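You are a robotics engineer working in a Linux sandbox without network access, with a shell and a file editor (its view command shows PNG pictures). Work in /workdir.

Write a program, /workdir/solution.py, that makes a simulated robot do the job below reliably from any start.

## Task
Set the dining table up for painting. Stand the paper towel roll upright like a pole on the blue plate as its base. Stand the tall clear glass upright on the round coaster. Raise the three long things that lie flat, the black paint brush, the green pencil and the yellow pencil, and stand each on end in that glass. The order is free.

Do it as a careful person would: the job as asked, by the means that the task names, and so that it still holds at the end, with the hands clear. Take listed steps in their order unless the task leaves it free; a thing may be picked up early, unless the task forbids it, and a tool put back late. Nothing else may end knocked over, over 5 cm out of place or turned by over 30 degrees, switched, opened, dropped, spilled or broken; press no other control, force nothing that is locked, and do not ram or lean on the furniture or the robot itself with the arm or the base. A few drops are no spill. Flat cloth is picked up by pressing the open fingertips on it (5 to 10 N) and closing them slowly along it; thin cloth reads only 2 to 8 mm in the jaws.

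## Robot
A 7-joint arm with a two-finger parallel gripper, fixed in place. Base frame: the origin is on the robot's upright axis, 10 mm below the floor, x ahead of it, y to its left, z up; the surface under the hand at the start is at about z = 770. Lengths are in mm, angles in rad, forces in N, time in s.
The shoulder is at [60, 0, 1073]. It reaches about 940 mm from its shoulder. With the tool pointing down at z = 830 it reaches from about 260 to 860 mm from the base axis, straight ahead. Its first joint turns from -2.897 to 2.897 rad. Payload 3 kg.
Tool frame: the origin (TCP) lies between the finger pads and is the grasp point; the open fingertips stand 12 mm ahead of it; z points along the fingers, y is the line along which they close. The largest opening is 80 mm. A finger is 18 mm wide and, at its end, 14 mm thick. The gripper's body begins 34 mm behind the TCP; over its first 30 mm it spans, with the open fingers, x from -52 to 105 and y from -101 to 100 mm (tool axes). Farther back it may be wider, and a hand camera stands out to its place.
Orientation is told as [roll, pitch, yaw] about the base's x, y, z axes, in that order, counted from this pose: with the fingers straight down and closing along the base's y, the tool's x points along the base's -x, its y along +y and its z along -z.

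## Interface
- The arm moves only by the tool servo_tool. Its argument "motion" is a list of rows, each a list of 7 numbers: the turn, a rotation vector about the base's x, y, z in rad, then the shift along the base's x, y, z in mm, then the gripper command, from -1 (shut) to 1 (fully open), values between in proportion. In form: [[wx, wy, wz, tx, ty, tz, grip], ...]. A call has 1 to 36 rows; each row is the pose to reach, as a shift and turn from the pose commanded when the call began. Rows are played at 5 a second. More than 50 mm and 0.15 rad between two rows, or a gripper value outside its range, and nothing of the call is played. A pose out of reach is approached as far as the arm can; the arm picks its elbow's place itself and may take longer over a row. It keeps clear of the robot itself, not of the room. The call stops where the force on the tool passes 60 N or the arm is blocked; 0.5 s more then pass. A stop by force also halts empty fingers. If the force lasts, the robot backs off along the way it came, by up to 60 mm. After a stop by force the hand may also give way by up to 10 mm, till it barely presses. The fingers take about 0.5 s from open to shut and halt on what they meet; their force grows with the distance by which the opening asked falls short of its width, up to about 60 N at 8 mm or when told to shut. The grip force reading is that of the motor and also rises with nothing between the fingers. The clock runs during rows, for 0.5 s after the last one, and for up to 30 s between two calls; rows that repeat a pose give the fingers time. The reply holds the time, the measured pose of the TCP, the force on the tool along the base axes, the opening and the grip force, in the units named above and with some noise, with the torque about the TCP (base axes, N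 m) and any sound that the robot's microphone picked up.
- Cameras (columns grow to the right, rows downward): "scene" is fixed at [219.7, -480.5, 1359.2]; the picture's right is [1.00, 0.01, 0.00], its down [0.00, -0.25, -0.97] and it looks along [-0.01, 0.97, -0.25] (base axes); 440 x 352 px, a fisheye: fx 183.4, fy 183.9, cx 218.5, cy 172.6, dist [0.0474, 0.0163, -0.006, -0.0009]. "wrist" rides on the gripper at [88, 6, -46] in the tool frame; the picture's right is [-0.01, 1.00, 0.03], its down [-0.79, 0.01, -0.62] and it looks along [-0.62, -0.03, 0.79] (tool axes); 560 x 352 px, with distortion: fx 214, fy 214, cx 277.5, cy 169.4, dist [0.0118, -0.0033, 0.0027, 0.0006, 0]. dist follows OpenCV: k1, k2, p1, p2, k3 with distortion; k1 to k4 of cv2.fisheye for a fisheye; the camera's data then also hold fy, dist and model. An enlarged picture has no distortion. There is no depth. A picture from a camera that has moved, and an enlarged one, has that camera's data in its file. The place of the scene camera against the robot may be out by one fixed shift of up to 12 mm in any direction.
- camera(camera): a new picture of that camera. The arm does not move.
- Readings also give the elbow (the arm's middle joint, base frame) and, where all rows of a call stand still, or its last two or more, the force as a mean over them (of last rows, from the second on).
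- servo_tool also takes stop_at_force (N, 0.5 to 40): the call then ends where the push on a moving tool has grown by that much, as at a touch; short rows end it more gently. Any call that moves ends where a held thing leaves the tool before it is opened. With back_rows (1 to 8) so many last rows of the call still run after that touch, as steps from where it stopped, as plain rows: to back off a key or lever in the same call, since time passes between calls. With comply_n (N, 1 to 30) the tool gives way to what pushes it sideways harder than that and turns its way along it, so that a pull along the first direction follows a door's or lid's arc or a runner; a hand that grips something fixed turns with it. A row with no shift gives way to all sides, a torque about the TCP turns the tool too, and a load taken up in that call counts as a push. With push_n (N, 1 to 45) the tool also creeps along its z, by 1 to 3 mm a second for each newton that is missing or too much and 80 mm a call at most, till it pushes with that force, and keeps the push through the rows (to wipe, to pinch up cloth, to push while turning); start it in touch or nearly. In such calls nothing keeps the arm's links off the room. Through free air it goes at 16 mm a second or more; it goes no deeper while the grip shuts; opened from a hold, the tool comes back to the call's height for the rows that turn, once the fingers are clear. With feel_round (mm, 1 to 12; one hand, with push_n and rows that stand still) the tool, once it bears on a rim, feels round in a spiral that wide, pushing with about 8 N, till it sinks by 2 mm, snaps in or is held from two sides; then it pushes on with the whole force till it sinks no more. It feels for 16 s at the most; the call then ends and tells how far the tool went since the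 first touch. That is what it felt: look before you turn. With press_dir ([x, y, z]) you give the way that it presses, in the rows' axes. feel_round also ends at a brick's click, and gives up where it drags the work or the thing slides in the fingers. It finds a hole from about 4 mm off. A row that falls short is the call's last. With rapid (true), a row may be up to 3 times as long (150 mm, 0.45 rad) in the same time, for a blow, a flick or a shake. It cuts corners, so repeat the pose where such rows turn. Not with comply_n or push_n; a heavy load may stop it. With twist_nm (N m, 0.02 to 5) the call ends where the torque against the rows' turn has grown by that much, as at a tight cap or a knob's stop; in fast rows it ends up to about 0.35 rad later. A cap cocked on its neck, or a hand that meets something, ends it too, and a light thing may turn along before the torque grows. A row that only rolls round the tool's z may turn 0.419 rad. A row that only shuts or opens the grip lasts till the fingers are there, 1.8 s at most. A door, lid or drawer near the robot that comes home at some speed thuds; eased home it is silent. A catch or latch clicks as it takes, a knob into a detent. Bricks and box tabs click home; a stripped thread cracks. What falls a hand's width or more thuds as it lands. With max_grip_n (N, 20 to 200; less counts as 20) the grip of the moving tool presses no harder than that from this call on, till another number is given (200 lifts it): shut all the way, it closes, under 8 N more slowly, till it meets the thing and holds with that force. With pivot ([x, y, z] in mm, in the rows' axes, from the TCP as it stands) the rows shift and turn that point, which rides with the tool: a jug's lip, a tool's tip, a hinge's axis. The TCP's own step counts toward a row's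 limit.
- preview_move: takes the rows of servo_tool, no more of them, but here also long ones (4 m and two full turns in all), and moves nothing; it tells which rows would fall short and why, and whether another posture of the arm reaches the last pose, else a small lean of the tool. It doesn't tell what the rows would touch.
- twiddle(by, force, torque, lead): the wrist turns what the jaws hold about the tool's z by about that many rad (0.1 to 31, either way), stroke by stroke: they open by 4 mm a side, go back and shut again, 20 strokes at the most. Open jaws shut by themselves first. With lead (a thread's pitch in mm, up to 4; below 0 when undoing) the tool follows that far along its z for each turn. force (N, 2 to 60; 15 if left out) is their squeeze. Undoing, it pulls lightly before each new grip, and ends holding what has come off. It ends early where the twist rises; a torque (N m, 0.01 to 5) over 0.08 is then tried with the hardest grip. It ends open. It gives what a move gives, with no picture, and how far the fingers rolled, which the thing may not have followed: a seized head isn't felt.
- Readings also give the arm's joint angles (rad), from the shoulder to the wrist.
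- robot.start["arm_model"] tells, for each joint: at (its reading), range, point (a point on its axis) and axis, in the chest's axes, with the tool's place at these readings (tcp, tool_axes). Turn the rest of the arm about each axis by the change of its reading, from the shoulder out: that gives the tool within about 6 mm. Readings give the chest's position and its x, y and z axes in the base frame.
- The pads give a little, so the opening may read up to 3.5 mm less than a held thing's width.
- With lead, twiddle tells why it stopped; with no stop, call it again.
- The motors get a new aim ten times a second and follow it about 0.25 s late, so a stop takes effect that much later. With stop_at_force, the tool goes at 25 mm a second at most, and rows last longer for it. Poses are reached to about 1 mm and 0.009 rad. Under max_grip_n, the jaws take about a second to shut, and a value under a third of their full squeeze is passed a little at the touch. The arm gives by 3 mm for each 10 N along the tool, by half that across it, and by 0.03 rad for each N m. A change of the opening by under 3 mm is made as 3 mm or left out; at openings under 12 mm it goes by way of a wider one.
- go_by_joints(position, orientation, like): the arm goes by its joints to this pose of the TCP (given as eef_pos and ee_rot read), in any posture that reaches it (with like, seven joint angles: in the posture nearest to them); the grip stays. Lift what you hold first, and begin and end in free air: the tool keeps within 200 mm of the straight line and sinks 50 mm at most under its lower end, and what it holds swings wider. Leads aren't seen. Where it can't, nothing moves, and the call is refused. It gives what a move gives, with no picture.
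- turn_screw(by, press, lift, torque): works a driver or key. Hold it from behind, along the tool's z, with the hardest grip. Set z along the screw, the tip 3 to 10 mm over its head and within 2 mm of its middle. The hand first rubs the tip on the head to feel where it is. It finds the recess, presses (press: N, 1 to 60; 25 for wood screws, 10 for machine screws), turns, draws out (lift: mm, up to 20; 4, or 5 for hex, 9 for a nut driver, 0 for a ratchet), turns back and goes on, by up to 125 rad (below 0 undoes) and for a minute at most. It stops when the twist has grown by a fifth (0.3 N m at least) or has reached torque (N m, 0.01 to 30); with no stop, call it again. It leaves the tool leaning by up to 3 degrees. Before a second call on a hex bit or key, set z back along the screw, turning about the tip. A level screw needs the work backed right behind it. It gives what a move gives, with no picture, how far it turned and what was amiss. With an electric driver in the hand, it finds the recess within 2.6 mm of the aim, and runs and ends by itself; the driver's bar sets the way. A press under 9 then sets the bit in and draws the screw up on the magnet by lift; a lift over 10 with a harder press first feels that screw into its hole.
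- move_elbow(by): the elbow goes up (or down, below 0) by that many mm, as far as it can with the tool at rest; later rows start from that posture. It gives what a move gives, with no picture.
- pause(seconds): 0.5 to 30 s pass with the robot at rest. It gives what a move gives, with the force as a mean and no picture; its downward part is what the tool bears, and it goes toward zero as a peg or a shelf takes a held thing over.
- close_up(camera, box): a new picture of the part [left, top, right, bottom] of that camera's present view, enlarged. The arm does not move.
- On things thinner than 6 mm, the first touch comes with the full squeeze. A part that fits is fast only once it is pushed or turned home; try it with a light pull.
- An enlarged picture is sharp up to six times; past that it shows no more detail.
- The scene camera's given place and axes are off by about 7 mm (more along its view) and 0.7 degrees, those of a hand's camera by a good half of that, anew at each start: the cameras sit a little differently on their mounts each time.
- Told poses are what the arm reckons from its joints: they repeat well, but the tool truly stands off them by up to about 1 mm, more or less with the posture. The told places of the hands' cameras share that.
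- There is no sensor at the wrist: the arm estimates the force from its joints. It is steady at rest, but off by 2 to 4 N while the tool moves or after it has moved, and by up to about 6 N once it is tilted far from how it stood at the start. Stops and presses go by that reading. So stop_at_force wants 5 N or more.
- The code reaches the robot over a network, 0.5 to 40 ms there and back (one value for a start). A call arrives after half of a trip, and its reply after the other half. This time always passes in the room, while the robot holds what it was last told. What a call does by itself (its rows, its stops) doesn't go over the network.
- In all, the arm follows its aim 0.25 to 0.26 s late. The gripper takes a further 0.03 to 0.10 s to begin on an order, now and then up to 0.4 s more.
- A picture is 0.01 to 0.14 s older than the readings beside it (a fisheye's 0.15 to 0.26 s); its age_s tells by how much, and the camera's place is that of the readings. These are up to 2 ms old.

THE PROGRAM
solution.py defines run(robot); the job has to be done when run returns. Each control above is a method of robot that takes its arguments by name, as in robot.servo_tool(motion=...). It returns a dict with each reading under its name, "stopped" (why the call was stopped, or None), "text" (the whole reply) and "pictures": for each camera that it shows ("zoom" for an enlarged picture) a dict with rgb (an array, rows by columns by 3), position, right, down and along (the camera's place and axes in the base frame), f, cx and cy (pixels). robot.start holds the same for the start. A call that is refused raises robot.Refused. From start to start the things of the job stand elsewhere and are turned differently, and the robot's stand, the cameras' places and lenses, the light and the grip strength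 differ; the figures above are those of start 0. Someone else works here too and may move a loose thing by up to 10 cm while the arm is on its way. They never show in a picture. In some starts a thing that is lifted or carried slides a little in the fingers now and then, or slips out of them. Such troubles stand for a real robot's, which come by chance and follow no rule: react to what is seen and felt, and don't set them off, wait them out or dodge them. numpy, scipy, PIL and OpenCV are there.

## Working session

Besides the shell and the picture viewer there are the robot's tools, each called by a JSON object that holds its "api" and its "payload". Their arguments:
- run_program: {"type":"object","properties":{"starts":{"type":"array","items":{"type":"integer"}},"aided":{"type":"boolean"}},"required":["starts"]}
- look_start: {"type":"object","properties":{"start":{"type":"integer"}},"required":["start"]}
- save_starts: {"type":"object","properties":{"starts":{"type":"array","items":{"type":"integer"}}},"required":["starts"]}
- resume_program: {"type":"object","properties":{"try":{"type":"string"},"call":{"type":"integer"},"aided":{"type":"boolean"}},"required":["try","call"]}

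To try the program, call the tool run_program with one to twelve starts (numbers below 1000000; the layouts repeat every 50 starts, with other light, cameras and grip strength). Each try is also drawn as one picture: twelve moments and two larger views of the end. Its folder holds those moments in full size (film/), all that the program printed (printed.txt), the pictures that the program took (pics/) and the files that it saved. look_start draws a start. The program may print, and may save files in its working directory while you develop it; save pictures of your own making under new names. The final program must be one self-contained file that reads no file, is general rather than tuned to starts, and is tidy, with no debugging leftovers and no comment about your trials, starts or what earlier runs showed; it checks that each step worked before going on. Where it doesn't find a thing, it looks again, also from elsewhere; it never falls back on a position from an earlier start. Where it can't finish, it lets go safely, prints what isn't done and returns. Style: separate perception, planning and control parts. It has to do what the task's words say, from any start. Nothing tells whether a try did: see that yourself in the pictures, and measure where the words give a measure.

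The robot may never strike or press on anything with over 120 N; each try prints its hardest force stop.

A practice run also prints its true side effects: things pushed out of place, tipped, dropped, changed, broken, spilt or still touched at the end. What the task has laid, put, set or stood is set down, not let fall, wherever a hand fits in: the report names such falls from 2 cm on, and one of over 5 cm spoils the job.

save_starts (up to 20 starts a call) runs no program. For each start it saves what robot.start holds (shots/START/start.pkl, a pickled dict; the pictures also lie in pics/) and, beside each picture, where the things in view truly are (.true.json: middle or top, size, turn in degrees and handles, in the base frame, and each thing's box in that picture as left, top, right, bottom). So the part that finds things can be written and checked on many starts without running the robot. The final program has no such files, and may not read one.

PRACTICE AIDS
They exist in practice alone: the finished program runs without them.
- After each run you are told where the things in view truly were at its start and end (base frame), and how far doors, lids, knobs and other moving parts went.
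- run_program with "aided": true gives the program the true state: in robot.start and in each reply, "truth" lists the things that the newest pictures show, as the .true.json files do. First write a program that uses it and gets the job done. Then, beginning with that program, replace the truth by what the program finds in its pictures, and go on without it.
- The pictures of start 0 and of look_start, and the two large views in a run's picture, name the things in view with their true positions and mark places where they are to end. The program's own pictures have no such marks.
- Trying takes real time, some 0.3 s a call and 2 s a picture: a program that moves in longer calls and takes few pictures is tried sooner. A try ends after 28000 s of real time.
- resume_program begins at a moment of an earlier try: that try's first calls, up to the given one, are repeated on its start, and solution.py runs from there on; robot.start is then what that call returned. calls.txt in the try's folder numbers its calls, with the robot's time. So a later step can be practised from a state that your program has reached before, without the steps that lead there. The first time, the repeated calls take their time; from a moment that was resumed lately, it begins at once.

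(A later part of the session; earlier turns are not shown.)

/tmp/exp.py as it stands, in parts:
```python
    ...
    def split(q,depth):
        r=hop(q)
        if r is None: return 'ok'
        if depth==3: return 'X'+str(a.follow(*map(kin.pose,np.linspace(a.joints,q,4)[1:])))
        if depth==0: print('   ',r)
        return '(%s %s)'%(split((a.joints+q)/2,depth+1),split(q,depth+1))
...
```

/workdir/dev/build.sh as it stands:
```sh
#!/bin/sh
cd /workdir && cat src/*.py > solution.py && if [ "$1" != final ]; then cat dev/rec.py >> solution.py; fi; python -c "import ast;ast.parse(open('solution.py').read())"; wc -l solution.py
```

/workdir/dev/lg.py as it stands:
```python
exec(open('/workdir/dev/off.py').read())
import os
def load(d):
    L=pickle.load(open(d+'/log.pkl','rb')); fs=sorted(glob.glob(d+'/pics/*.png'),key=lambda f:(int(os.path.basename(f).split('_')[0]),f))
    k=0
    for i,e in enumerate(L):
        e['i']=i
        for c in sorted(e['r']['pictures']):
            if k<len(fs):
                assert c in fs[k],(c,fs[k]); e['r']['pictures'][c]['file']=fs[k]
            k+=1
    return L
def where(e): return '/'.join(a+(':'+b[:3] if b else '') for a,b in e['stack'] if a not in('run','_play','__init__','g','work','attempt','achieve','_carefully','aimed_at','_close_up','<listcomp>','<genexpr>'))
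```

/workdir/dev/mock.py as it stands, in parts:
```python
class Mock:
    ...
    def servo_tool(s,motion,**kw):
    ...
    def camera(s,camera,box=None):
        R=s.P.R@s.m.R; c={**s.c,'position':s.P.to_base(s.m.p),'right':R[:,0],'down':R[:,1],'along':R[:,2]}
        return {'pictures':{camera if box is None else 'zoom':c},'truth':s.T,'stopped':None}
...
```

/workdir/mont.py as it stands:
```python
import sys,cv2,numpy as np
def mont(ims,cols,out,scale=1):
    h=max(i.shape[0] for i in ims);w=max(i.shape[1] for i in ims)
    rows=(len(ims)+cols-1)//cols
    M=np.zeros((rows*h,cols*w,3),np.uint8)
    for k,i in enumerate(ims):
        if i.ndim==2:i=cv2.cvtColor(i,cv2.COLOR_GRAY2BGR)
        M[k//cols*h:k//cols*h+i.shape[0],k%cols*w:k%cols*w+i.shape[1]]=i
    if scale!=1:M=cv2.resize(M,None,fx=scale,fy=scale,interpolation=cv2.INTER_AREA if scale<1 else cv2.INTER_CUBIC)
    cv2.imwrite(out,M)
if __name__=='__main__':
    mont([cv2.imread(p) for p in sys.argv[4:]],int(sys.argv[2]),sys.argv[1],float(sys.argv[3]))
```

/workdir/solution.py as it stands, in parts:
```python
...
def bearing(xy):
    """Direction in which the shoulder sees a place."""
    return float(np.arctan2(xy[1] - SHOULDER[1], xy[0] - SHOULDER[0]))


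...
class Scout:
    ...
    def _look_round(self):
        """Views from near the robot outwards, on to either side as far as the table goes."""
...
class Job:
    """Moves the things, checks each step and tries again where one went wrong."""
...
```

View /tmp/s.png

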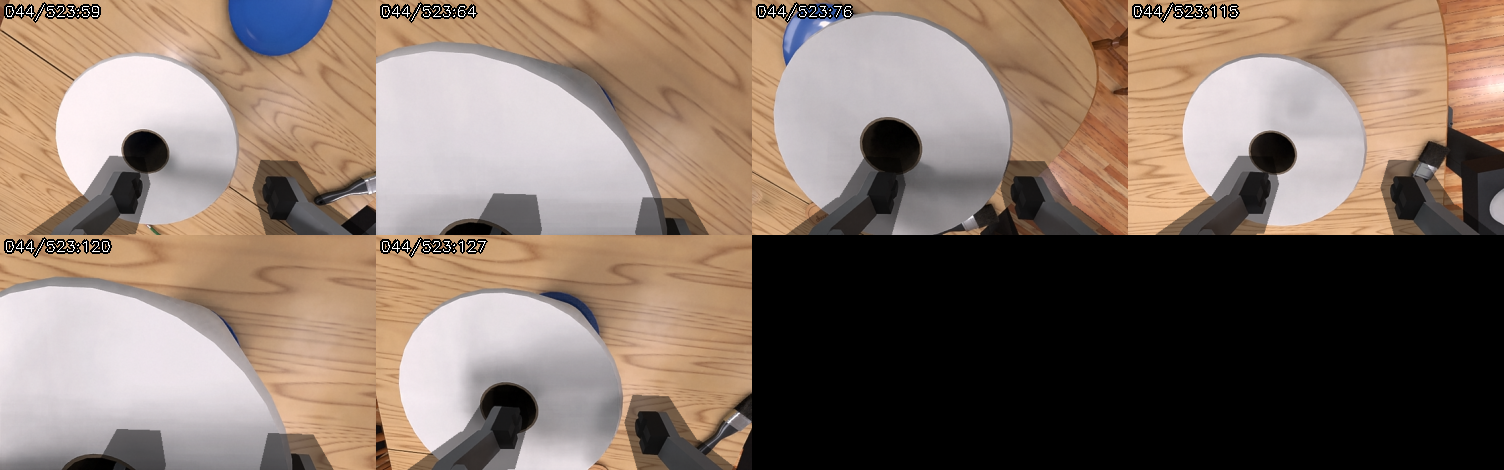

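```bash
cd /workdir && dev/build.sh final && awk 'length>100{print FILENAME": "FNR}' solution.py; python - <<'EOF'
import ast,re,collections
s=open('/workdir/solution.py').read(); t=ast.parse(s)
names=[n.name for n in ast.walk(t) if isinstance(n,(ast.FunctionDef,ast.ClassDef))]
for n in t.body:
    if isinstance(n,ast.Assign):
        names+=[x.id for tg in n.targets for x in ast.walk(tg) if isinstance(x,ast.Name)]
    if isinstance(n,(ast.Import,ast.ImportFrom)): names+=[a.asname or a.name for a in n.names]
c=collections.Counter(re.findall(r'\w+',s))
print('unused',[n for n in names if c[n]<2])
EOF
grep -n "open(\|pickle\|imwrite\|truth\|start [0-9]\|trial\|debug\|TODO" solution.py; python -m pyflakes solution.py 2>&1 | head; sed -n 350,650p src/3_planning.py
```

```text
2137 solution.py
unused ['run']
python3.13: No module named pyflakes
    def _bare_places(self, world, obstacles, room, length=0.0):
        """Places within easy reach that have `room` round a line pointing away from the robot."""
        along = np.linspace(-0.45, 0.45, 7) * length
        for out, angle in itertools.product(range(420, 790, 60), np.linspace(-2.6, 2.6, 53)):
            covered = SHOULDER[:2] + np.outer(out + along, level(angle)[:2])
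            if (min(map(world.inside_table, covered)) > room
                    and obstacles.column_gap(covered, room) > 0):
                yield Thing(covered.mean(0), angle)

    def free_spots(self, world, name, near):
        """The thing on bare places of the table, the nearest to `near` first."""
        spots = self._bare_places(world, Obstacles(world, without=[name]),
                                  RADIUS.get(name, 35.0) + 20.0, LENGTH.get(name, 0.0))
        return sorted(spots, key=lambda spot: distance(spot.xy, near))

    def table_touches(self, world, joints):
        """Ways to set the fingertips on the bare table, well away from all things."""
        obstacles = Obstacles(world)
        moves = []
        for spot in self._bare_places(world, obstacles, 50.0):
            touch = stick_grasp(world.table, spot.xy, spot.heading + np.pi, 0.1, 0.0)
            room = obstacles.column_gap(spot.xy[None], 0.0)
            moves.append(Move([touch.raised(STICK_HOVER), touch],
                              abs(distance(spot.xy, SHOULDER) - 540) / 200 - min(room, 160) / 50))
        return self.ranked(moves, obstacles, hand_balls(80), [joints], near_table=True)

    # ---- viewpoints ----------------------------------------------------------------------

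    def view_pose(self, target, heading, tilt, reach, aside=0.0):
        """The pose from which the camera sees the target `reach` away, `aside` off its axis."""
        ray = self.mount.R @ np.array([np.sin(aside), -0.1, np.cos(aside)])
        R = hand_axes(heading, tilt)
        return Pose(target - R @ (self.mount.p + reach * ray / np.linalg.norm(ray)), R)

    def overview(self, world, direction, joints):
        """High views from near the robot outwards."""
        place = at_height(SHOULDER + 400 * level(direction), world.table + 450)
        moves = [Move([Pose(place, hand_axes(direction + np.pi, 0.2))])]
        return self.ranked(moves, Obstacles(world), hand_balls(80), [joints])

    def cross_view(self, world, aside, out, heading, tilt, joints):
        """High views of the table, `aside` of its middle's direction and about `out` from the
        shoulder, with the hand turned against that direction by about `heading`."""
        direction = world.table_bearing() + aside
        moves = []
        for nearer, off, lean in itertools.product((0, 80), (-0.3, 0, 0.3), (-0.2, 0, 0.2)):
            target = at_height(SHOULDER + (out - nearer) * level(direction), world.table)
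            pose = self.view_pose(target, direction + heading + off, tilt + lean, 500)
            moves.append(Move([pose], nearer / 100 + abs(off) + 3 * abs(lean)))
        return self.ranked(moves, Obstacles(world), hand_balls(80), [joints])

    def viewpoints(self, world, name, near, load, slanted, unlike):
        """Clear views of a thing's top, slanted or from as steeply above as may be, and from
        other sides than the camera places `unlike`."""
        screens = Obstacles(world, without=set(world.things) - {ROLL, GLASS} | {name})
        target = world.top_of(name)
        rim = circle(RADIUS.get(name, 100.0), 12)
        reach = 330.0 if name not in BASE_OF else 260.0 if slanted else 210.0
        moves = []
        for heading, tilt, aside, farther in itertools.product(
                HEADINGS[::2], (-0.15, 0.0) if slanted else (-0.15, 0.15, 0.45, 0.7),
                (-0.5, 0.5) if len(load) else (0.0,), (1.0, 1.35)):
            pose = self.view_pose(target, heading, tilt, reach * farther, aside)
            eye = pose.to_base(self.mount.p)
            slant = 0.0 if slanted else np.arctan2(distance(eye, target), eye[2] - target[2])
            cost = 2.0 * slant ** 2 + 2.0 * (farther - 1)
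            cost += 6.0 * np.sqrt(screens.hidden(eye, target + rim).mean())
            cost += sum(6.0 * max(0.0, 1 - distance(eye, old) / (0.7 * reach)) for old in unlike)
            moves.append(Move([pose], cost))
        balls = np.vstack([hand_balls(80), load]) + [0, 0, 0, 30]
        return self.ranked(moves, Obstacles(world), balls, near)

    # ---- the roll and the glass ----------------------------------------------------------

    def column_moves(self, world, name, thing, holds, hover, near=()):
        """Ways down onto the roll or glass standing as `thing`, for holds (tilt, side)."""
        top = world.with_thing(name, thing).top_of(name)
        easiest = 0.15 if name == ROLL else 0.3
        moves = []
        for heading, (tilt, side) in itertools.product(HEADINGS, holds):
            grasp = column_grasp(name, top, heading, tilt, side)
            moves.append(Move([grasp.raised(hover), grasp], 4.0 * (tilt - easiest) ** 2,
                              heading, tilt, side))
        return self.ranked(moves, Obstacles(world, without=[name]),
                           hand_balls(OPENING[name]), near)

    def column_step(self, world, name, joints):
        """A grasp of the roll or glass and where to carry it, or None.  If it stands partly
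        on its base or can't be gripped firmly where it is, it is set on a bare place first."""
        goal, firm = world.things[BASE_OF[name]], FIRM_TILTS[name]
        pick = not world.overlaps_base(name) and self.column_pick(world, name, goal, firm, joints)
        if pick:
            return pick, goal
        for spot in self.free_spots(world, name, world.things[name].xy)[:24:3]:
            if self.column_pick(world.with_thing(name, spot), name, goal, firm, joints):
                pick = self.column_pick(world, name, spot, firm + SHALLOW_TILTS[name], joints)
                if pick:
                    return pick, spot
        pick = self.column_pick(world, name, goal, firm + SHALLOW_TILTS[name], joints)
        return pick and (pick, goal)

    def column_pick(self, world, name, goal, tilts, joints):
        """A grasp of the roll or glass from which it can be carried to `goal`, or None."""
        holds = list(itertools.product(tilts, (-1, 1) if name == ROLL else (0,)))
        picks = self.column_moves(world, name, world.things[name], holds, 65.0, [joints])
        places = self.column_moves(world, name, goal, holds, 50.0)
        pairs = sorted(((pick.cost + place.cost + 0.4 * abs(pick.joints[6] - place.joints[6]), i)
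                        for i, pick in enumerate(picks) for place in places
                        if (pick.tilt, pick.side) == (place.tilt, place.side)))
        for i in list(dict.fromkeys(i for _, i in pairs))[:8]:
            pick = picks[i]
            held = self.tracked(pick.joints, pick.poses, Obstacles(world, without=[name]))
            if held is None:
                continue
            carry = self.column_carry(world, name, goal, pick, pick.poses[-1], held)
            if carry:
                return replace(pick, cost=pick.cost + carry.cost)
        return None

    def column_carry(self, world, name, goal, hold, start, joints):
        """A low way for the held roll or glass, if it can be over bare table, from just lifted
        to set down at `goal`; or None."""
        obstacles = Obstacles(world, without=[name])
        clutter = Obstacles(world, without=[name, BASE_OF[name]])
        balls, radius = hand_balls(OPENING[name]), RADIUS[name]
        seat = world.with_thing(name, goal).foot_of(name)[2] - world.table
        best = None
        for route in self._routes(world, name, goal, hold, start):
            if best and route.cost >= best.cost:
                break
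            end = route.poses[-1]
            p, R = stacked([start, *steps_along(route.poses, 15.0, 0.1)])
            column = (p + R @ held_column(name, hold.tilt, hold.side))[:, :2]
            p[:, 2] = end.p[2] - seat + CLEARANCE + obstacles.hurdles(column, radius)
            cost = float(route.cost + 0.01 * clutter.hurdles(column, radius).sum()
                         + crowding(obstacles.hand_gap(p, R, balls).min())
                         + crowding(obstacles.column_gap(column, radius, LOW) + 2))
            poses = list(map(Pose, p, R))
            if (cost < (best.cost if best else np.inf)
                    and self.tracked(joints, [start, *poses[::2]], obstacles) is not None):
                best = replace(route, poses=[*poses, end], cost=cost)
        return best

    def _routes(self, world, name, goal, hold, start):
        """Two straight legs that take the held roll or glass to `goal`, the cheapest first."""
        held = held_column(name, hold.tilt, hold.side)
        origin = start.to_base(held)
        middle = (origin + at_height(goal.xy, origin[2])) / 2
        vias = middle + np.vstack([circle(0, 1), *(circle(r, 12) for r in (60, 130, 210, 300))])
        routes = []
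        for place in self.column_moves(world, name, goal, [(hold.tilt, hold.side)], 50.0)[:12]:
            end = place.poses[-1]
            swing = turn_between(start.R, end.R)
            halfway = turn(swing / 2) @ start.R
            for via in vias:
                detour = distance(origin, via) + distance(via, goal.xy) - distance(origin, goal.xy)
                routes.append(Move([start, Pose(via - halfway @ held, halfway), end],
                                   place.cost + 0.4 * np.linalg.norm(swing) + detour / 150))
        return sorted(routes, key=lambda route: route.cost)

    def roll_tipping(self, world, joints):
        """For a roll too far away to be gripped, a way to hook a fingertip into its core, tip it
        towards the robot till the fingers fit round its wall, and stand it up there; or None."""
        obstacles, top = Obstacles(world, without=[ROLL]), world.top_of(ROLL)
        moves = []
        for side, aside, nearer in itertools.product((-1, 1), (-0.4, 0.0, 0.4), (70.0, 100.0)):
            out, heading = level(bearing(top) + aside), bearing(top) + 0.85 * side
            hook = column_grasp(ROLL, top, bearing(top) + 0.5 * side, 1.0, side)
            grasp = Pose(column_grasp(ROLL, top, heading, 1.0, side).p - 6.0 * UP,
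                         hand_axes(heading, 0.3))
            edge = world.foot_of(ROLL) - RADIUS[ROLL] * out
            tipped = Pose(edge, turn(0.23 * np.cross(out, UP))).carrying(grasp.shifted(-edge))
            stood = grasp.shifted(-nearer * out)
            room = obstacles.column_gap((top - nearer * out)[None, :2], RADIUS[ROLL])
            moves.append(Move([hook.raised(50), hook, tipped, stood.raised(12), stood],
                              abs(aside) + float(crowding(room)), heading, 0.3, side))
        moves = self.ranked(moves, obstacles, hand_balls(OPENING[ROLL]), [joints])
        return moves[0] if moves else None

    def rockings(self, world, pose, joints):
        """Other tilts that the hand can take on the spot, with a finger in the roll's core."""
        tilt, obstacles = np.arcsin(pose.R[2, 0]), Obstacles(world, without=[ROLL])
        rocked = [Pose(pose.p, pose.R @ turn([0, other - tilt, 0])) for other in (0.3, 0.15, 0.0)]
        return [other for other in rocked
                if self.tracked(joints, [pose, other], obstacles) is not None]

    # ---- the long things -----------------------------------------------------------------

    def _stick_grasps(self, world, name, thing, holds, near=()):
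        """Ways down onto a stick lying as `thing`, for holds (flip, tilt, way back from its
        middle); the fingers lean along the stick."""
        moves = []
        for flip, tilt, back in holds:
            heading = thing.heading + flip
            grasp = stick_grasp(world.table, thing.xy, heading, tilt, back)
            moves.append(Move([grasp.raised(STICK_HOVER), grasp.raised(35), grasp],
                              2.0 * (tilt - 0.4) ** 2, heading, tilt, back=back))
        return self.ranked(moves, Obstacles(world, without=[name]), hand_balls(OPENING[name]),
                           near, near_table=True)

    def _insertion_costs(self, world, name):
        """For each tilt of the grasp, what it costs to bring the stick into the glass."""
        return {tilt: min((move.cost for move in self.insertions(world, name, tilt)),
                          default=np.inf) for tilt in STICK_TILTS}

    def stick_pick(self, world, name, joints, then=None):
        """A grasp near the end that will be the top and that suits the glass, or None."""
        then = then or self._insertion_costs(world, name)
        flips = (0.0,) if name == BRUSH else (0.0, np.pi)
        holds = itertools.product(flips, [tilt for tilt in then if np.isfinite(then[tilt])],
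                                  [HOLD_FROM_MIDDLE[name]])
        picks = [replace(pick, cost=pick.cost + then[pick.tilt])
                 for pick in self._stick_grasps(world, name, world.things[name], holds, [joints])]
        return min(picks, key=lambda move: move.cost, default=None)

    def stick_shift(self, world, final, name, joints):
        """A grasp anywhere along a hemmed-in stick and a way to lay it down where it can be
        picked up in the world `final`; or None."""
        backs = (-80.0, -50.0, 50.0, 80.0) if name == BRUSH else (-60.0, -30.0, 0.0, 30.0, 60.0)
        thing = world.things[name]
        grasps = self._stick_grasps(world, name, thing,
                                    itertools.product((0.0, np.pi), STICK_TILTS, backs), [joints])
        if not grasps:
            return None
        grasp = min(grasps, key=lambda move: move.cost + abs(move.back) / 100)
        hold = (grasp.heading - thing.heading, grasp.tilt, grasp.back)
        then = self._insertion_costs(final, name)
        for laid in self.free_spots(world, name, thing.xy)[:40]:
            pick = self.stick_pick(final.with_thing(name, laid), name, joints, then)
            downs = pick and self._stick_grasps(world, name, laid, [hold], [grasp.joints])
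            if downs and pick.cost < min(then.values()) + 2.5 and downs[0].cost < 3:
                return grasp, downs[0]
        return None

    def ways_down(self, world, name, hold, joints):
        """Ways to lay a held stick on the bare table."""
        holds = [(flip, min(hold.tilt, STICK_TILTS[-1]), hold.back) for flip in (0.0, np.pi)]
        moves = [move for spot in self.free_spots(world, name, self.kin.pose(joints).p)[::3]
                 for move in self._stick_grasps(world, name, spot, holds, [joints])]
        return sorted(moves, key=lambda move: move.cost)

    def rake(self, world, name, joints):
        """A way to draw a stick that lies crosswise out of reach nearer, or None."""
        thing = world.things[name]
        heading = min((thing.heading + np.pi / 2, thing.heading - np.pi / 2),
                      key=lambda angle: abs(wrapped(angle - bearing(thing.xy))))
        beyond = 45.0 if name == BRUSH else 17.0
        moves = []
        for tilt, along, pull in itertools.product((0.25, 0.45, 0.65, 0.85), (-55.0, 0.0, 55.0),
                                                   (70.0, 110.0)):
            spot = thing.xy + along * level(thing.heading)[:2]
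            down = stick_grasp(world.table, spot, heading, tilt, -beyond)
            drawn = down.shifted(-pull * level(heading))
            if distance(down.p, SHOULDER) > 700 and world.inside_table(drawn.p) > beyond + 50:
                moves.append(Move([down.raised(STICK_HOVER), down, drawn],
                                  4.0 * tilt + (abs(along) - pull) / 100, heading, tilt))
        moves = self.ranked(moves, Obstacles(world, without=[name]), hand_balls(OPENING[name]),
                            [joints], near_table=True)
        return moves[0] if moves else None

    def insertions(self, world, name, tilt, near=()):
        """Ways to lower a stick, grasped with `tilt`, onto the glass's floor: high over it,
        at its rim, at its floor, and drawn back.  A pencil is stood against the wall, in line
        with the hand, which leaves the middle free for the flat brush."""
        held = held_stick(name, tilt, HOLD_FROM_MIDDLE[name])
        tip = held.to_base([LENGTH[name] / 2, 0, 0])
        if name == BRUSH:
            lines = [(0.0, 0.0, 0.0, 0.0), (0.0, 9.0, 4.0, 0.3), (np.pi, 9.0, 4.0, 0.3)]
        else:
            lines = [(side + off, 15.0, 26.0, 0.5 * abs(off) + 0.4 * (side == 0))
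                     for side in (0.0, np.pi) for off in (-0.7, 0.0, 0.7)]
        moves = []
        for heading in HEADINGS:
            options = []
            for side, low, high, cost in lines:
                out = level(heading + side)
                lean = (high - low) / (HEIGHT[GLASS] - GLASS_FLOOR)
                R = turn(lean * np.cross(UP, out)) @ hand_axes(heading, tilt - np.pi / 2)
                end = Pose(world.foot_of(GLASS) + GLASS_FLOOR * UP + low * out - R @ tip, R)
                cost += self._tightness(world, name, end, stick_balls(name, held))
                options.append(Move([end.raised(205), end.raised(140), end,
                                     end.shifted(-75 * R[:, 2])], cost, heading, tilt))
            moves += sorted(options, key=lambda move: move.cost)[:2]
        return self.ranked(moves, Obstacles(world, without=[GLASS]),
                           hand_balls(OPENING[name]), near)

    def _tightness(self, world, name, end, load):
        """Cost of how near the hand comes to the glass, and the hand and its load to what
        stands in it, on the way straight down to `end`."""
        glass = Obstacles(replace(world, things={GLASS: world.things[GLASS]}, standing={}))
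        hand = hand_balls(60 if name == BRUSH else 15)
        cost = crowding(glass.gap_to_things(end.to_base(hand[:, :3]), hand[:, 3]), roomy=12.0)
        for other, ends in world.standing.items():
            columns = np.insert(world.foot_of(GLASS) + np.linspace(*ends, 16), 2,
                                20.0 if other == BRUSH else 4.0, axis=1)
            for balls in (hand, load):
                gap = glass.gap_to_things(end.to_base(balls[:, :3]), balls[:, 3], columns)
                cost += 0.15 * np.clip(6.0 - gap, 0.0, 20.0)
        return float(cost)
```

{"api": "run_program", "payload": {"starts": [530,531,532,533,534,535,536,537,538,539,540,541]}}

```text
start 530: the program ran to its end; ended at 401 s after 252 calls; force stops 0; side effects: none; picture: runs/046_start530/film.png
truly, at the start (base frame, mm): paper towel roll middle [848.0, -309.0, 899.0], turned -155.0 degrees; waffle plate middle [402.0, -457.0, 772.0], turned 115.0 degrees; water glass middle [842.0, 57.0, 830.0], turned -117.0 degrees; coaster middle [549.0, -182.0, 763.0], turned -15.0 degrees; paint brush middle [361.0, 11.0, 768.0], turned 60.0 degrees; pencil middle [615.0, 250.0, 763.0], turned 136.0 degrees; pencil middle [490.0, 63.0, 763.0], turned 87.0 degrees
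truly, at the end (base frame, mm): paper towel roll middle [401.0, -457.0, 911.0], turned 114.0 degrees; water glass middle [550.0, -182.0, 836.0], turned -162.0 degrees; coaster middle [549.0, -182.0, 763.0], turned -15.0 degrees; paint brush middle [550.0, -174.0, 885.0], turned 91.0 degrees; pencil middle [550.0, -158.0, 861.0], turned 86.0 degrees
brush: it has turned in the fingers by 5 degrees
green pencil: it was felt to stand in the glass, but can't be seen there
The table is set up for painting.

start 531: the program ran to its end; ended at 342 s after 206 calls; force stops 0; side effects: none; picture: runs/046_start531/film.png
truly, at the start (base frame, mm): paper towel roll middle [866.0, 200.0, 901.0], turned 16.0 degrees; waffle plate middle [661.0, -211.0, 774.0], turned 106.0 degrees; water glass middle [700.0, 225.0, 832.0], turned -143.0 degrees; coaster middle [496.0, 54.0, 765.0], turned 87.0 degrees; paint brush middle [424.0, -115.0, 770.0], turned -90.0 degrees; pencil middle [724.0, 445.0, 766.0], turned -20.0 degrees; pencil middle [522.0, 293.0, 766.0], turned 65.0 degrees
truly, at the end (base frame, mm): paper towel roll middle [662.0, -212.0, 916.0], turned -31.0 degrees; waffle plate middle [662.0, -212.0, 774.0], turned 107.0 degrees; water glass middle [496.0, 54.0, 839.0], turned -143.0 degrees; coaster middle [496.0, 54.0, 765.0], turned 87.0 degrees; paint brush middle [503.0, 53.0, 888.0], turned 165.0 degrees; pencil middle [476.0, 68.0, 864.0], turned -44.0 degrees; pencil middle [475.0, 47.0, 864.0], turned -158.0 degrees
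The table is set up for painting.

start 532: the program ran to its end; ended at 392 s after 254 calls; force stops 0; side effects: none; picture: runs/046_start532/film.png
truly, at the start (base frame, mm): paper towel roll middle [847.0, -260.0, 902.0], turned -174.0 degrees; waffle plate middle [592.0, -261.0, 775.0], turned 163.0 degrees; water glass middle [871.0, 209.0, 833.0], turned -107.0 degrees; coaster middle [574.0, 54.0, 766.0], turned -164.0 degrees; paint brush middle [418.0, -203.0, 771.0], turned 78.0 degrees; pencil middle [728.0, 329.0, 766.0], turned 118.0 degrees; pencil middle [433.0, 184.0, 766.0], turned 128.0 degrees
truly, at the end (base frame, mm): paper towel roll middle [588.0, -261.0, 914.0], turned 134.0 degrees; waffle plate middle [588.0, -261.0, 775.0], turned 164.0 degrees; water glass middle [574.0, 54.0, 840.0], turned -167.0 degrees; coaster middle [574.0, 54.0, 766.0], turned -164.0 degrees; paint brush middle [579.0, 49.0, 889.0], turned 135.0 degrees; pencil middle [558.0, 71.0, 864.0], turned 136.0 degrees; pencil middle [551.0, 56.0, 864.0], turned 177.0 degrees
green pencil: it was felt to stand in the glass, but can't be seen there
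The table is set up for painting.

start 533: the program ran to its end; ended at 369 s after 221 calls; force stops 0; side effects: none; picture: runs/046_start533/film.png
truly, at the start (base frame, mm): paper towel roll middle [576.0, -630.0, 904.0], turned -175.0 degrees; waffle plate middle [282.0, -695.0, 778.0], turned -112.0 degrees; water glass middle [620.0, -425.0, 835.0], turned 109.0 degrees; coaster middle [449.0, -507.0, 768.0], turned 121.0 degrees; paint brush middle [278.0, -439.0, 773.0], turned -73.0 degrees; pencil middle [497.0, -298.0, 769.0], turned 86.0 degrees; pencil middle [385.0, -251.0, 769.0], turned -162.0 degrees
truly, at the end (base frame, mm): paper towel roll middle [281.0, -696.0, 917.0], turned -174.0 degrees; waffle plate middle [281.0, -696.0, 778.0], turned -113.0 degrees; water glass middle [450.0, -507.0, 842.0], turned 109.0 degrees; coaster middle [449.0, -507.0, 768.0], turned 121.0 degrees; paint brush middle [446.0, -506.0, 891.0], turned -16.0 degrees; pencil middle [458.0, -530.0, 867.0], turned 105.0 degrees
The table is set up for painting.

start 534: the program crashed; ended at 7 s after 15 calls; force stops 0; side effects: none; picture: runs/046_start534/film.png
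truly, at the start (base frame, mm): paper towel roll middle [289.0, 729.0, 905.0], turned 20.0 degrees; waffle plate middle [487.0, 710.0, 778.0], turned 176.0 degrees; water glass middle [25.0, 857.0, 836.0], turned -159.0 degrees; coaster middle [174.0, 550.0, 769.0], turned 76.0 degrees; paint brush middle [608.0, 436.0, 774.0], turned 178.0 degrees; pencil middle [-13.0, 614.0, 770.0], turned -134.0 degrees; pencil middle [166.0, 476.0, 770.0], turned -15.0 degrees
truly, at the end (base frame, mm): paper towel roll middle [289.0, 729.0, 905.0], turned 20.0 degrees; waffle plate middle [487.0, 710.0, 778.0], turned 176.0 degrees; water glass middle [25.0, 857.0, 836.0], turned -159.0 degrees; coaster middle [174.0, 550.0, 769.0], turned 76.0 degrees; paint brush middle [608.0, 436.0, 774.0], turned 178.0 degrees; pencil middle [-13.0, 614.0, 770.0], turned -134.0 degrees; pencil middle [166.0, 476.0, 770.0], turned -15.0 degrees
Traceback (most recent call last):
  File "solution.py", line 2136, in run
    undone = Job(robot).work()
  File "solution.py", line 2121, in work
    attempt(self.scout.survey)
    ~~~~~~~^^^^^^^^^^^^^^^^^^^
  File "solution.py", line 1799, in attempt
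    return step(*arguments)
  File "solution.py", line 1664, in survey
    world, views = self.world, self._look_round()
                               ~~~~~~~~~~~~~~~~^^
  File "solution.py", line 1653, in _look_round
    self._calibrate(views, ROUGH_TABLE, 15.0)
    ~~~~~~~~~~~~~~~^^^^^^^^^^^^^^^^^^^^^^^^^^
  File "solution.py", line 1626, in _calibrate
    result = calibrate(views, table, doubt)
  File "solution.py", line 408, in calibrate
    matches = grain_matches(views, state[6], search)
  File "solution.py", line 362, in grain_matches
    grid, half = Grid.covering(np.array(outwards)[:, :2], 500.0, 2.0), 10
                               ~~~~~~~~~~~~~~~~~~^^^^^^^
IndexError: too many indices for array: array is 1-dimensional, but 2 were indexed

start 535: the program ran to its end; ended at 434 s after 273 calls; force stops 0; side effects: none; picture: runs/046_start535/film.png
truly, at the start (base frame, mm): paper towel roll middle [842.0, -5.0, 895.0], turned 75.0 degrees; waffle plate middle [832.0, -281.0, 768.0], turned -179.0 degrees; water glass middle [672.0, 292.0, 826.0], turned 175.0 degrees; coaster middle [752.0, 141.0, 759.0], turned -102.0 degrees; paint brush middle [371.0, -201.0, 764.0], turned -89.0 degrees; pencil middle [657.0, 441.0, 760.0], turned -43.0 degrees; pencil middle [528.0, 257.0, 760.0], turned -35.0 degrees
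truly, at the end (base frame, mm): paper towel roll middle [832.0, -285.0, 909.0], turned 71.0 degrees; waffle plate middle [833.0, -285.0, 768.0], turned -177.0 degrees; water glass middle [752.0, 142.0, 833.0], turned 175.0 degrees; coaster middle [752.0, 141.0, 759.0], turned -102.0 degrees; paint brush middle [752.0, 134.0, 882.0], turned 90.0 degrees; pencil middle [753.0, 165.0, 858.0], turned 89.0 degrees; pencil middle [733.0, 157.0, 858.0], turned -44.0 degrees
towel roll: it does not bear where it should
green pencil: the arm was stopped: the held thing left the tool; the commanded pose is now the measured one
brush: the arm was stopped: the held thing left the tool; the commanded pose is now the measured one
The table is set up for painting.

start 536: the program ran to its end; ended at 483 s after 320 calls; force stops 0; side effects: none; picture: runs/046_start536/film.png
truly, at the start (base frame, mm): paper towel roll middle [918.0, 54.0, 891.0], turned -106.0 degrees; waffle plate middle [797.0, -293.0, 764.0], turned -10.0 degrees; water glass middle [781.0, 344.0, 822.0], turned 124.0 degrees; coaster middle [684.0, 3.0, 755.0], turned 59.0 degrees; paint brush middle [581.0, -174.0, 760.0], turned -27.0 degrees; pencil middle [724.0, 501.0, 756.0], turned 135.0 degrees; pencil middle [548.0, 279.0, 756.0], turned 139.0 degrees
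truly, at the end (base frame, mm): paper towel roll middle [799.0, -295.0, 905.0], turned -104.0 degrees; waffle plate middle [799.0, -294.0, 764.0], turned -10.0 degrees; water glass middle [684.0, 2.0, 829.0], turned 79.0 degrees; coaster middle [684.0, 3.0, 755.0], turned 59.0 degrees; paint brush middle [680.0, -4.0, 878.0], turned 60.0 degrees; pencil middle [689.0, 25.0, 853.0], turned 86.0 degrees; pencil middle [706.0, 10.0, 854.0], turned 20.0 degrees
towel roll: it slid in the fingers or met something
green pencil: it was felt to stand in the glass, but can't be seen there
The table is set up for painting.

start 537: the program ran to its end; ended at 428 s after 270 calls; force stops 0; side effects: none; picture: runs/046_start537/film.png
truly, at the start (base frame, mm): paper towel roll middle [883.0, 224.0, 909.0], turned 105.0 degrees; waffle plate middle [699.0, -221.0, 782.0], turned -124.0 degrees; water glass middle [683.0, 263.0, 840.0], turned -37.0 degrees; coaster middle [665.0, 116.0, 773.0], turned 169.0 degrees; paint brush middle [401.0, -183.0, 778.0], turned 112.0 degrees; pencil middle [577.0, 459.0, 773.0], turned 101.0 degrees; pencil middle [445.0, 260.0, 773.0], turned -58.0 degrees
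truly, at the end (base frame, mm): paper towel roll middle [699.0, -221.0, 923.0], turned 104.0 degrees; waffle plate middle [699.0, -221.0, 782.0], turned -124.0 degrees; water glass middle [666.0, 116.0, 847.0], turned -38.0 degrees; coaster middle [665.0, 116.0, 773.0], turned 169.0 degrees; paint brush middle [665.0, 114.0, 896.0], turned 61.0 degrees; pencil middle [653.0, 136.0, 871.0], turned 123.0 degrees; pencil middle [674.0, 140.0, 871.0], turned -127.0 degrees
glass: it does not bear where it should
glass: it slid in the fingers or met something
green pencil: the green pencil is no longer where it was
yellow pencil: it has turned in the fingers by -5 degrees
The table is set up for painting.

start 538: the program ran to its end; ended at 374 s after 229 calls; force stops 0; side effects: none; picture: runs/046_start538/film.png
truly, at the start (base frame, mm): paper towel roll middle [822.0, -201.0, 909.0], turned 94.0 degrees; waffle plate middle [611.0, -234.0, 782.0], turned -78.0 degrees; water glass middle [722.0, 282.0, 840.0], turned 117.0 degrees; coaster middle [757.0, 4.0, 773.0], turned 161.0 degrees; paint brush middle [370.0, -116.0, 778.0], turned 54.0 degrees; pencil middle [619.0, 244.0, 774.0], turned -100.0 degrees; pencil middle [577.0, 105.0, 774.0], turned -156.0 degrees
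truly, at the end (base frame, mm): paper towel roll middle [611.0, -233.0, 923.0], turned 79.0 degrees; waffle plate middle [611.0, -234.0, 782.0], turned -78.0 degrees; water glass middle [756.0, 5.0, 847.0], turned 117.0 degrees; coaster middle [757.0, 4.0, 773.0], turned 161.0 degrees; paint brush middle [749.0, -1.0, 896.0], turned 30.0 degrees; pencil middle [759.0, 29.0, 871.0], turned -111.0 degrees; pencil middle [775.0, -9.0, 871.0], turned 142.0 degrees
yellow pencil: the arm was stopped: the held thing left the tool; the commanded pose is now the measured one
The table is set up for painting.

start 539: the program ran to its end; ended at 330 s after 202 calls; force stops 0; side effects: none; picture: runs/046_start539/film.png
truly, at the start (base frame, mm): paper towel roll middle [871.0, -83.0, 893.0], turned 42.0 degrees; waffle plate middle [779.0, -348.0, 766.0], turned -96.0 degrees; water glass middle [809.0, 341.0, 823.0], turned 17.0 degrees; coaster middle [689.0, -84.0, 757.0], turned -173.0 degrees; paint brush middle [455.0, -156.0, 762.0], turned 155.0 degrees; pencil middle [571.0, 242.0, 757.0], turned 129.0 degrees; pencil middle [491.0, 148.0, 757.0], turned -168.0 degrees
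truly, at the end (base frame, mm): paper towel roll middle [779.0, -348.0, 907.0], turned 44.0 degrees; waffle plate middle [779.0, -348.0, 766.0], turned -96.0 degrees; water glass middle [689.0, -83.0, 830.0], turned -73.0 degrees; coaster middle [689.0, -84.0, 757.0], turned -173.0 degrees; paint brush middle [684.0, -87.0, 879.0], turned 45.0 degrees; pencil middle [697.0, -61.0, 855.0], turned 81.0 degrees; pencil middle [712.0, -81.0, 855.0], turned -176.0 degrees
The table is set up for painting.

start 540: the program ran to its end; ended at 363 s after 211 calls; force stops 0; side effects: none; picture: runs/046_start540/film.png
truly, at the start (base frame, mm): paper towel roll middle [670.0, 282.0, 903.0], turned -59.0 degrees; waffle plate middle [857.0, 80.0, 776.0], turned 137.0 degrees; water glass middle [591.0, 689.0, 834.0], turned -179.0 degrees; coaster middle [575.0, 161.0, 767.0], turned -129.0 degrees; paint brush middle [670.0, -146.0, 772.0], turned -144.0 degrees; pencil middle [361.0, 492.0, 768.0], turned 36.0 degrees; pencil middle [424.0, 351.0, 768.0], turned -160.0 degrees
truly, at the end (base frame, mm): paper towel roll middle [857.0, 79.0, 918.0], turned -60.0 degrees; waffle plate middle [857.0, 79.0, 776.0], turned 138.0 degrees; water glass middle [575.0, 161.0, 841.0], turned 76.0 degrees; coaster middle [575.0, 161.0, 767.0], turned -129.0 degrees; paint brush middle [582.0, 155.0, 890.0], turned 117.0 degrees; pencil middle [566.0, 183.0, 865.0], turned 103.0 degrees
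The table is set up for painting.

start 541: the program ran to its end; ended at 411 s after 257 calls; force stops 0; side effects: none; picture: runs/046_start541/film.png
truly, at the start (base frame, mm): paper towel roll middle [854.0, 87.0, 892.0], turned -103.0 degrees; waffle plate middle [675.0, -247.0, 765.0], turned 65.0 degrees; water glass middle [767.0, 274.0, 823.0], turned -97.0 degrees; coaster middle [511.0, 154.0, 756.0], turned 64.0 degrees; paint brush middle [419.0, -175.0, 761.0], turned -85.0 degrees; pencil middle [686.0, 495.0, 756.0], turned 0.0 degrees; pencil middle [542.0, 417.0, 756.0], turned 178.0 degrees
truly, at the end (base frame, mm): paper towel roll middle [674.0, -248.0, 906.0], turned -105.0 degrees; waffle plate middle [675.0, -248.0, 765.0], turned 66.0 degrees; water glass middle [512.0, 155.0, 830.0], turned -97.0 degrees; coaster middle [511.0, 154.0, 756.0], turned 64.0 degrees; paint brush middle [517.0, 151.0, 879.0], turned 134.0 degrees; pencil middle [490.0, 166.0, 854.0], turned -23.0 degrees; pencil middle [510.0, 178.0, 854.0], turned -88.0 degrees
green pencil: the fingers stand 0 mm apart
green pencil: it was felt to stand in the glass, but can't be seen there
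The table is set up for painting.
```

```bash
cd /workdir && cat runs/046_start534/calls.txt; ls runs/046_start534/film
```

```text
1 4.3 s servo_tool
2 5.1 s servo_tool
3 5.9 s servo_tool
4 6.7 s servo_tool
5 7.5 s servo_tool
00_0s.png
01_0s.png
02_0s.png
03_5s.png
04_5s.png
05_5s.png
06_5s.png
07_5s.png
08_5s.png
09_7s.png
10_7s.png
11_7s.png
```

View /workdir/runs/046_start534/film.png

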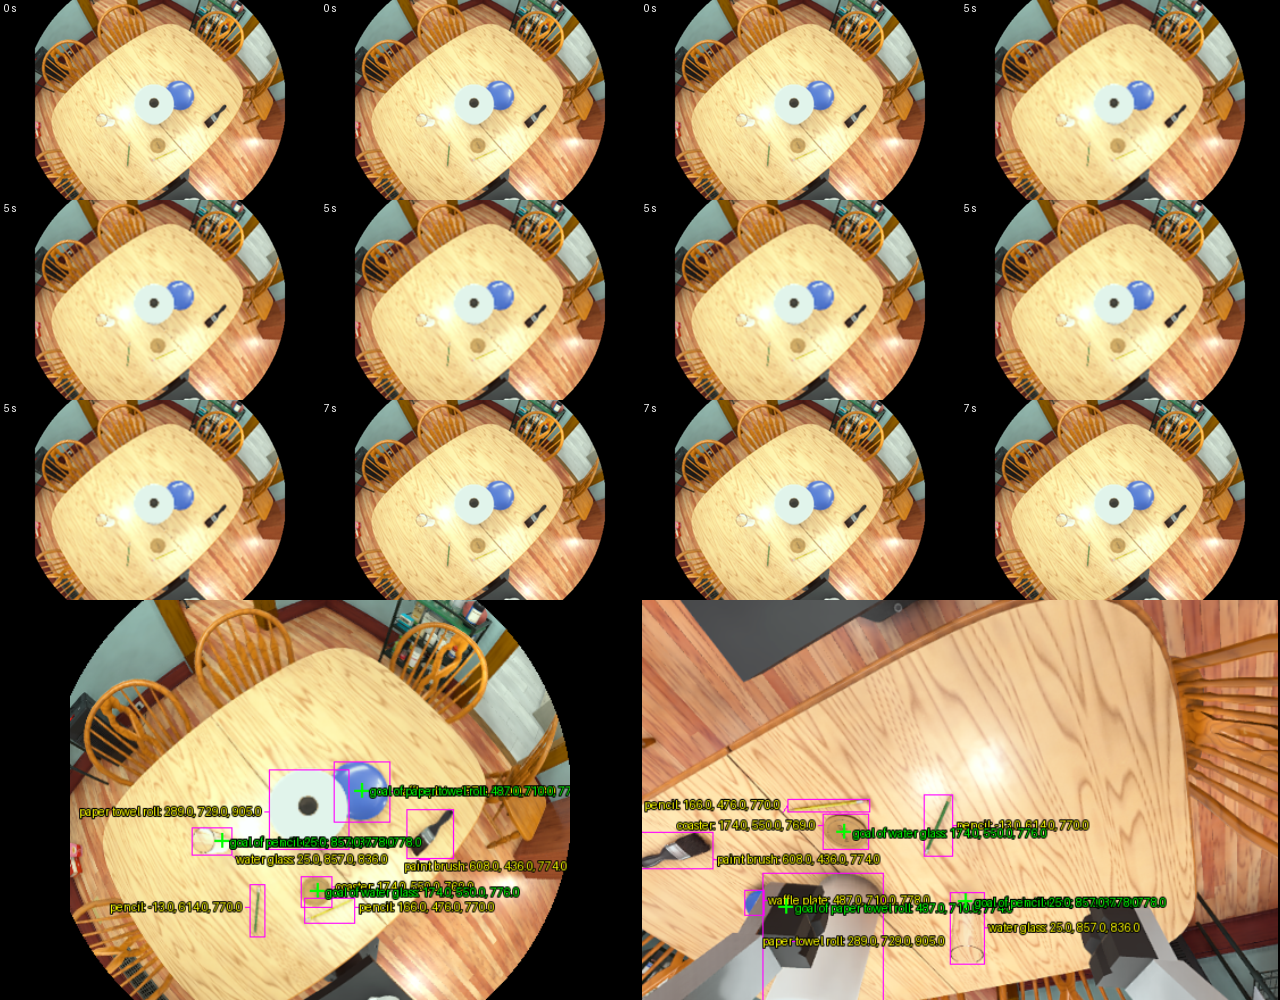

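```bash
cd /workdir && dev/build.sh final && cat >> solution.py <<'EOF'

def run(robot):
    class R:
        start=robot.start; Refused=robot.Refused
        def __getattr__(s,n):
            def f(**k):
                try: r=getattr(robot,n)(**k)
                except robot.Refused as e:
                    print('REFUSED',n,np.round(k.get('like',[]),2),str(e)[:200]); raise
                if n!='close_up': print(n,np.round(r['joint angles'],2),np.round(r['eef_pos']),r['elbow'],r['stopped'],[l for l in r['text'].split('\n') if not l.split(':')[0] in r][:3])
                return r
            return f
    print(robot.start['joint angles'],robot.start['eef_pos'],robot.start['elbow'],robot.start['pictures']['scene']['position'])
    j=Job(R()); j.scout.wide_views=lambda:[]
    try: j.scout._look_round()
    except Exception as e: pass
EOF
```

```text
2137 solution.py
```

{"api": "resume_program", "payload": {"try": "046_start534", "call": 0}}

```text
refused: call: 1 to 5 in that try
```

{"api": "run_program", "payload": {"starts": [534], "aided": true}}

```text
start 534: the program ran to its end; ended at 7 s after 15 calls; force stops 0; side effects: none; picture: runs/047_start534/film.png
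truly, at the start (base frame, mm): paper towel roll middle [289.0, 729.0, 905.0], turned 20.0 degrees; waffle plate middle [487.0, 710.0, 778.0], turned 176.0 degrees; water glass middle [25.0, 857.0, 836.0], turned -159.0 degrees; coaster middle [174.0, 550.0, 769.0], turned 76.0 degrees; paint brush middle [608.0, 436.0, 774.0], turned 178.0 degrees; pencil middle [-13.0, 614.0, 770.0], turned -134.0 degrees; pencil middle [166.0, 476.0, 770.0], turned -15.0 degrees
truly, at the end (base frame, mm): paper towel roll middle [289.0, 729.0, 905.0], turned 20.0 degrees; waffle plate middle [487.0, 710.0, 778.0], turned 176.0 degrees; water glass middle [25.0, 857.0, 836.0], turned -159.0 degrees; coaster middle [174.0, 550.0, 769.0], turned 76.0 degrees; paint brush middle [608.0, 436.0, 774.0], turned 178.0 degrees; pencil middle [-13.0, 614.0, 770.0], turned -134.0 degrees; pencil middle [166.0, 476.0, 770.0], turned -15.0 degrees
[0.888, -0.705, 0.977, 2.169, 0.574, 1.442, 1.651] [-183.6, 383.7, 1155.4] [-100.1, -89.1, 1342.9] [ 222.7  653.5 1500.7]
REFUSED go_by_joints [ 2.06 -0.37  0.17  2.04  0.05  1.67 -0.06] it found no way there; nothing moved
REFUSED go_by_joints [ 1.47 -0.54  0.57  2.1   0.31  1.56  0.8 ] it found no way there; nothing moved
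servo_tool [ 1.44 -0.55  0.59  2.11  0.33  1.55  0.86] [-199.  325. 1220.] [1.0, -99.1, 1378.0] None []
REFUSED go_by_joints [ 1.59 -0.37  0.06  2.04  0.02  1.67 -0.02] it found no way there; nothing moved
REFUSED go_by_joints [ 1.52 -0.46  0.33  2.07  0.17  1.61  0.42] it found no way there; nothing moved
servo_tool [ 1.44 -0.55  0.59  2.11  0.33  1.55  0.86] [-199.  325. 1221.] [1.0, -99.1, 1378.0] None []
REFUSED go_by_joints [ 1.03 -0.36  0.03  2.04  0.01  1.67 -0.01] it found no way there; nothing moved
REFUSED go_by_joints [ 1.24 -0.46  0.31  2.07  0.17  1.61  0.42] it found no way there; nothing moved
servo_tool [ 1.44 -0.55  0.59  2.11  0.33  1.55  0.86] [-199.  325. 1220.] [1.0, -99.1, 1378.0] None []
REFUSED go_by_joints [ 0.45 -0.36  0.01  2.04  0.    1.67 -0.  ] it found no way there; nothing moved
REFUSED go_by_joints [ 0.95 -0.45  0.3   2.07  0.16  1.61  0.43] it found no way there; nothing moved
servo_tool [ 1.44 -0.55  0.59  2.11  0.33  1.55  0.86] [-199.  325. 1220.] [1.0, -99.1, 1378.0] None []
REFUSED go_by_joints [ 0.66 -0.45  0.3   2.07  0.16  1.61  0.43] it found no way there; nothing moved
REFUSED go_by_joints [ 1.05 -0.5   0.44  2.09  0.24  1.58  0.64] it found no way there; nothing moved
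servo_tool [ 1.44 -0.55  0.59  2.11  0.33  1.55  0.86] [-199.  325. 1220.] [1.0, -99.1, 1378.0] None []
```

```bash
cd /workdir && export OMP_NUM_THREADS=1 OPENBLAS_NUM_THREADS=1 && cat > /tmp/a.py <<'EOF'
exec(open('/workdir/dev/uv.py').read())
for f in sorted(glob.glob('shots/*/start.pkl'),key=lambda f:int(f.split('/')[1])):
    st=pickle.load(open(f,'rb')); b=bearing(st['eef_pos'])
    if abs(b)>1.1: print(f.split('/')[1],'%.2f'%b,st['eef_pos'],st['joint angles'],st['pictures']['scene']['position'])
for d in glob.glob('runs/0*_start*[38]4')+glob.glob('runs/0*_start*[27]7'):
    if os.path.exists(d+'/log.pkl'):
        L=pickle.load(open(d+'/log.pkl','rb')); print(d)
        for e in L[:4]:
            if 'joint angles' in e['r'] and e['call']!='close_up': print('   ',e['call'],e['r']['joint angles'],e['r']['eef_pos'])
EOF
python /tmp/a.py; dev/build.sh final; cat >> solution.py <<'EOF'

def run(robot):
    for n,row in dict(yawp=[0,0,.3,0,0,0],yawm=[0,0,-.3,0,0,0],xp=[0,0,0,60,0,0],xm=[0,0,0,-60,0,0],yp=[0,0,0,0,60,0],ym=[0,0,0,0,-60,0],up=[0,0,0,0,0,60],dn=[0,0,0,0,0,-60]).items():
        print(n,robot.preview_move(motion=[row+[1]])['text'][:330])
    r=robot.servo_tool(motion=[[0,0,.1,0,0,0,1]]); print(r['text'])
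    r=robot.servo_tool(motion=[[0,0,-.1,0,0,0,1]]); print(r['text'][:300])
    robot.camera(camera='wrist')
EOF
```

```text
3 1.12 [260.3, 414.7, 1212.9] [1.084, -0.316, 0.031, 2.046, 0.01, 1.412, 1.112] [ 403.4  630.9 1351. ]
runs/012_start34
    start [0.826, -0.361, 0.024, 2.321, 0.01, 1.183, 0.845] [349.0, 331.6, 1121.4]
    go_by_joints [1.19, -0.367, 0.024, 2.061, 0.007, 1.648, -0.01] [197.0, 376.0, 1211.9]
runs/037_start484
    start [0.881, -0.513, 0.054, 2.238, 0.026, 1.417, 0.925] [290.8, 323.0, 1204.0]
    go_by_joints [1.18, -0.367, 0.035, 2.039, 0.009, 1.667, -0.016] [197.0, 376.0, 1220.0]
runs/038_start484
    start [0.881, -0.513, 0.054, 2.238, 0.026, 1.417, 0.925] [290.8, 323.0, 1204.0]
    go_by_joints [1.546, -0.365, 0.108, 2.037, 0.031, 1.67, -0.037] [17.5, 397.9, 1219.4]
runs/037_start477
    start [1.237, -0.305, 0.017, 2.021, 0.005, 1.424, 1.255] [202.4, 441.2, 1218.3]
    go_by_joints [1.196, -0.365, 0.021, 2.037, 0.009, 1.667, -0.009] [196.6, 376.2, 1220.1]
runs/044_start527
    start [0.581, -0.63, 0.016, 2.506, 0.005, 1.267, 0.59] [356.6, 202.1, 1132.6]
    go_by_joints [0.604, -0.672, 0.222, 2.538, -0.15, 1.375, 0.974] [307.7, 215.0, 1126.0]
    go_by_joints [1.377, -0.365, 0.101, 2.035, 0.03, 1.672, -0.031] [88.1, 398.9, 1220.1]
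runs/012_start27
    start [0.314, -0.735, -0.024, 2.59, -0.017, 1.285, 0.3] [376.3, 92.0, 1127.0]
    go_by_joints [1.159, -0.365, 0.052, 2.058, 0.014, 1.649, -0.014] [196.5, 376.3, 1212.1]
2137 solution.py
```

{"api": "resume_program", "payload": {"try": "046_start534", "call": 1}}

```text
start 534: the program ran to its end; ended at 6 s after 11 calls; force stops 0; side effects: none; picture: runs/048_start534/film.png
truly, at the start (base frame, mm): paper towel roll middle [289.0, 729.0, 905.0], turned 20.0 degrees; waffle plate middle [487.0, 710.0, 778.0], turned 176.0 degrees; water glass middle [25.0, 857.0, 836.0], turned -159.0 degrees; coaster middle [174.0, 550.0, 769.0], turned 76.0 degrees; paint brush middle [608.0, 436.0, 774.0], turned 178.0 degrees; pencil middle [-13.0, 614.0, 770.0], turned -134.0 degrees; pencil middle [166.0, 476.0, 770.0], turned -15.0 degrees
truly, at the end (base frame, mm): paper towel roll middle [289.0, 729.0, 905.0], turned 20.0 degrees; waffle plate middle [487.0, 710.0, 778.0], turned 176.0 degrees; water glass middle [25.0, 857.0, 836.0], turned -159.0 degrees; coaster middle [174.0, 550.0, 769.0], turned 76.0 degrees; paint brush middle [608.0, 436.0, 774.0], turned 178.0 degrees; pencil middle [-13.0, 614.0, 770.0], turned -134.0 degrees; pencil middle [166.0, 476.0, 770.0], turned -15.0 degrees
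yawp would fall short: row 1 (row 1: the arm would meet the robot's body; short by 0.0 mm and 0.262 rad; no clear posture reaches the last pose from here; it does with the tool turned by [-0.052, -0.262, 0.017] rad about the base axes)
yawm would fall short: row 1 (row 1: the arm would meet the robot's body; short by 0.0 mm and 0.052 rad; another posture of the arm reaches the last pose)
xp would fall short: row 1 (row 1: the arm would meet the robot's body; short by 60.0 mm and 0.0 rad; no clear posture reaches the last pose from here; it does with the tool turned by [-0.244, -0.087, 0.0] rad about the base axes)
xm would fall short: row 1 (row 1: the arm would meet the robot's body; short by 60.0 mm and 0.0 rad; another posture of the arm reaches the last pose)
yp would fall short: row 1 (row 1: the arm would meet the robot's body; short by 60.0 mm and 0.0 rad; another posture of the arm reaches the last pose)
ym would fall short: row 1 (row 1: the arm would meet the robot's body; short by 60.0 mm and 0.0 rad; no clear posture reaches the last pose from here; it does with the tool turned by [-0.122, -0.227, 0.017] rad about the base axes)
up would fall short: row 1 (row 1: the arm would meet the robot's body; short by 60.0 mm and 0.0 rad; no clear posture reaches the last pose from here; it does with the tool turned by [-0.122, -0.227, 0.017] rad about the base axes)
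dn every row is in reach
clock: 5.0
eef_pos: [-199.3, 324.6, 1220.5]
ee_rot: [-0.018, 0.056, 1.136]
contact_force: [1.5, 0.6, -0.8]
ft_torque: [-0.21, 0.18, 0.07]
gripper_width: 79.9
finger_force: 0.1
joint angles: [1.457, -0.536, 0.586, 2.103, 0.316, 1.55, 0.819]
elbow: [3.1, -96.0, 1380.0]
out of reach, approached as far as the arm can: row 1 (row 1: the arm would meet the robot's body; short by 0.0 mm and 0.052 rad)
joints allow a turn about the tool's z of: [0.0, 0.0]
chest position: [-0.2, -0.1, 1073.0]
chest axes: [[1.0, 0.0, 0.0], [0.0, 1.0, 0.0], [0.0, 0.0, 1.0]]
clock: 5.8
eef_pos: [-199.6, 324.4, 1220.6]
ee_rot: [-0.017, 0.056, 1.042]
contact_force: [1.9, 0.7, -1.4]
ft_torque: [-0.21, 0.18, 0.09]
gripper_width: 79.9
finger_force: 0.0
joint angles: [1.436, -0.546, 0.6, 2.105, 0.332, 1.552, 0.902]
elbow: [0.2, -98.9, 1377.8]
joints allow a turn about the too
```

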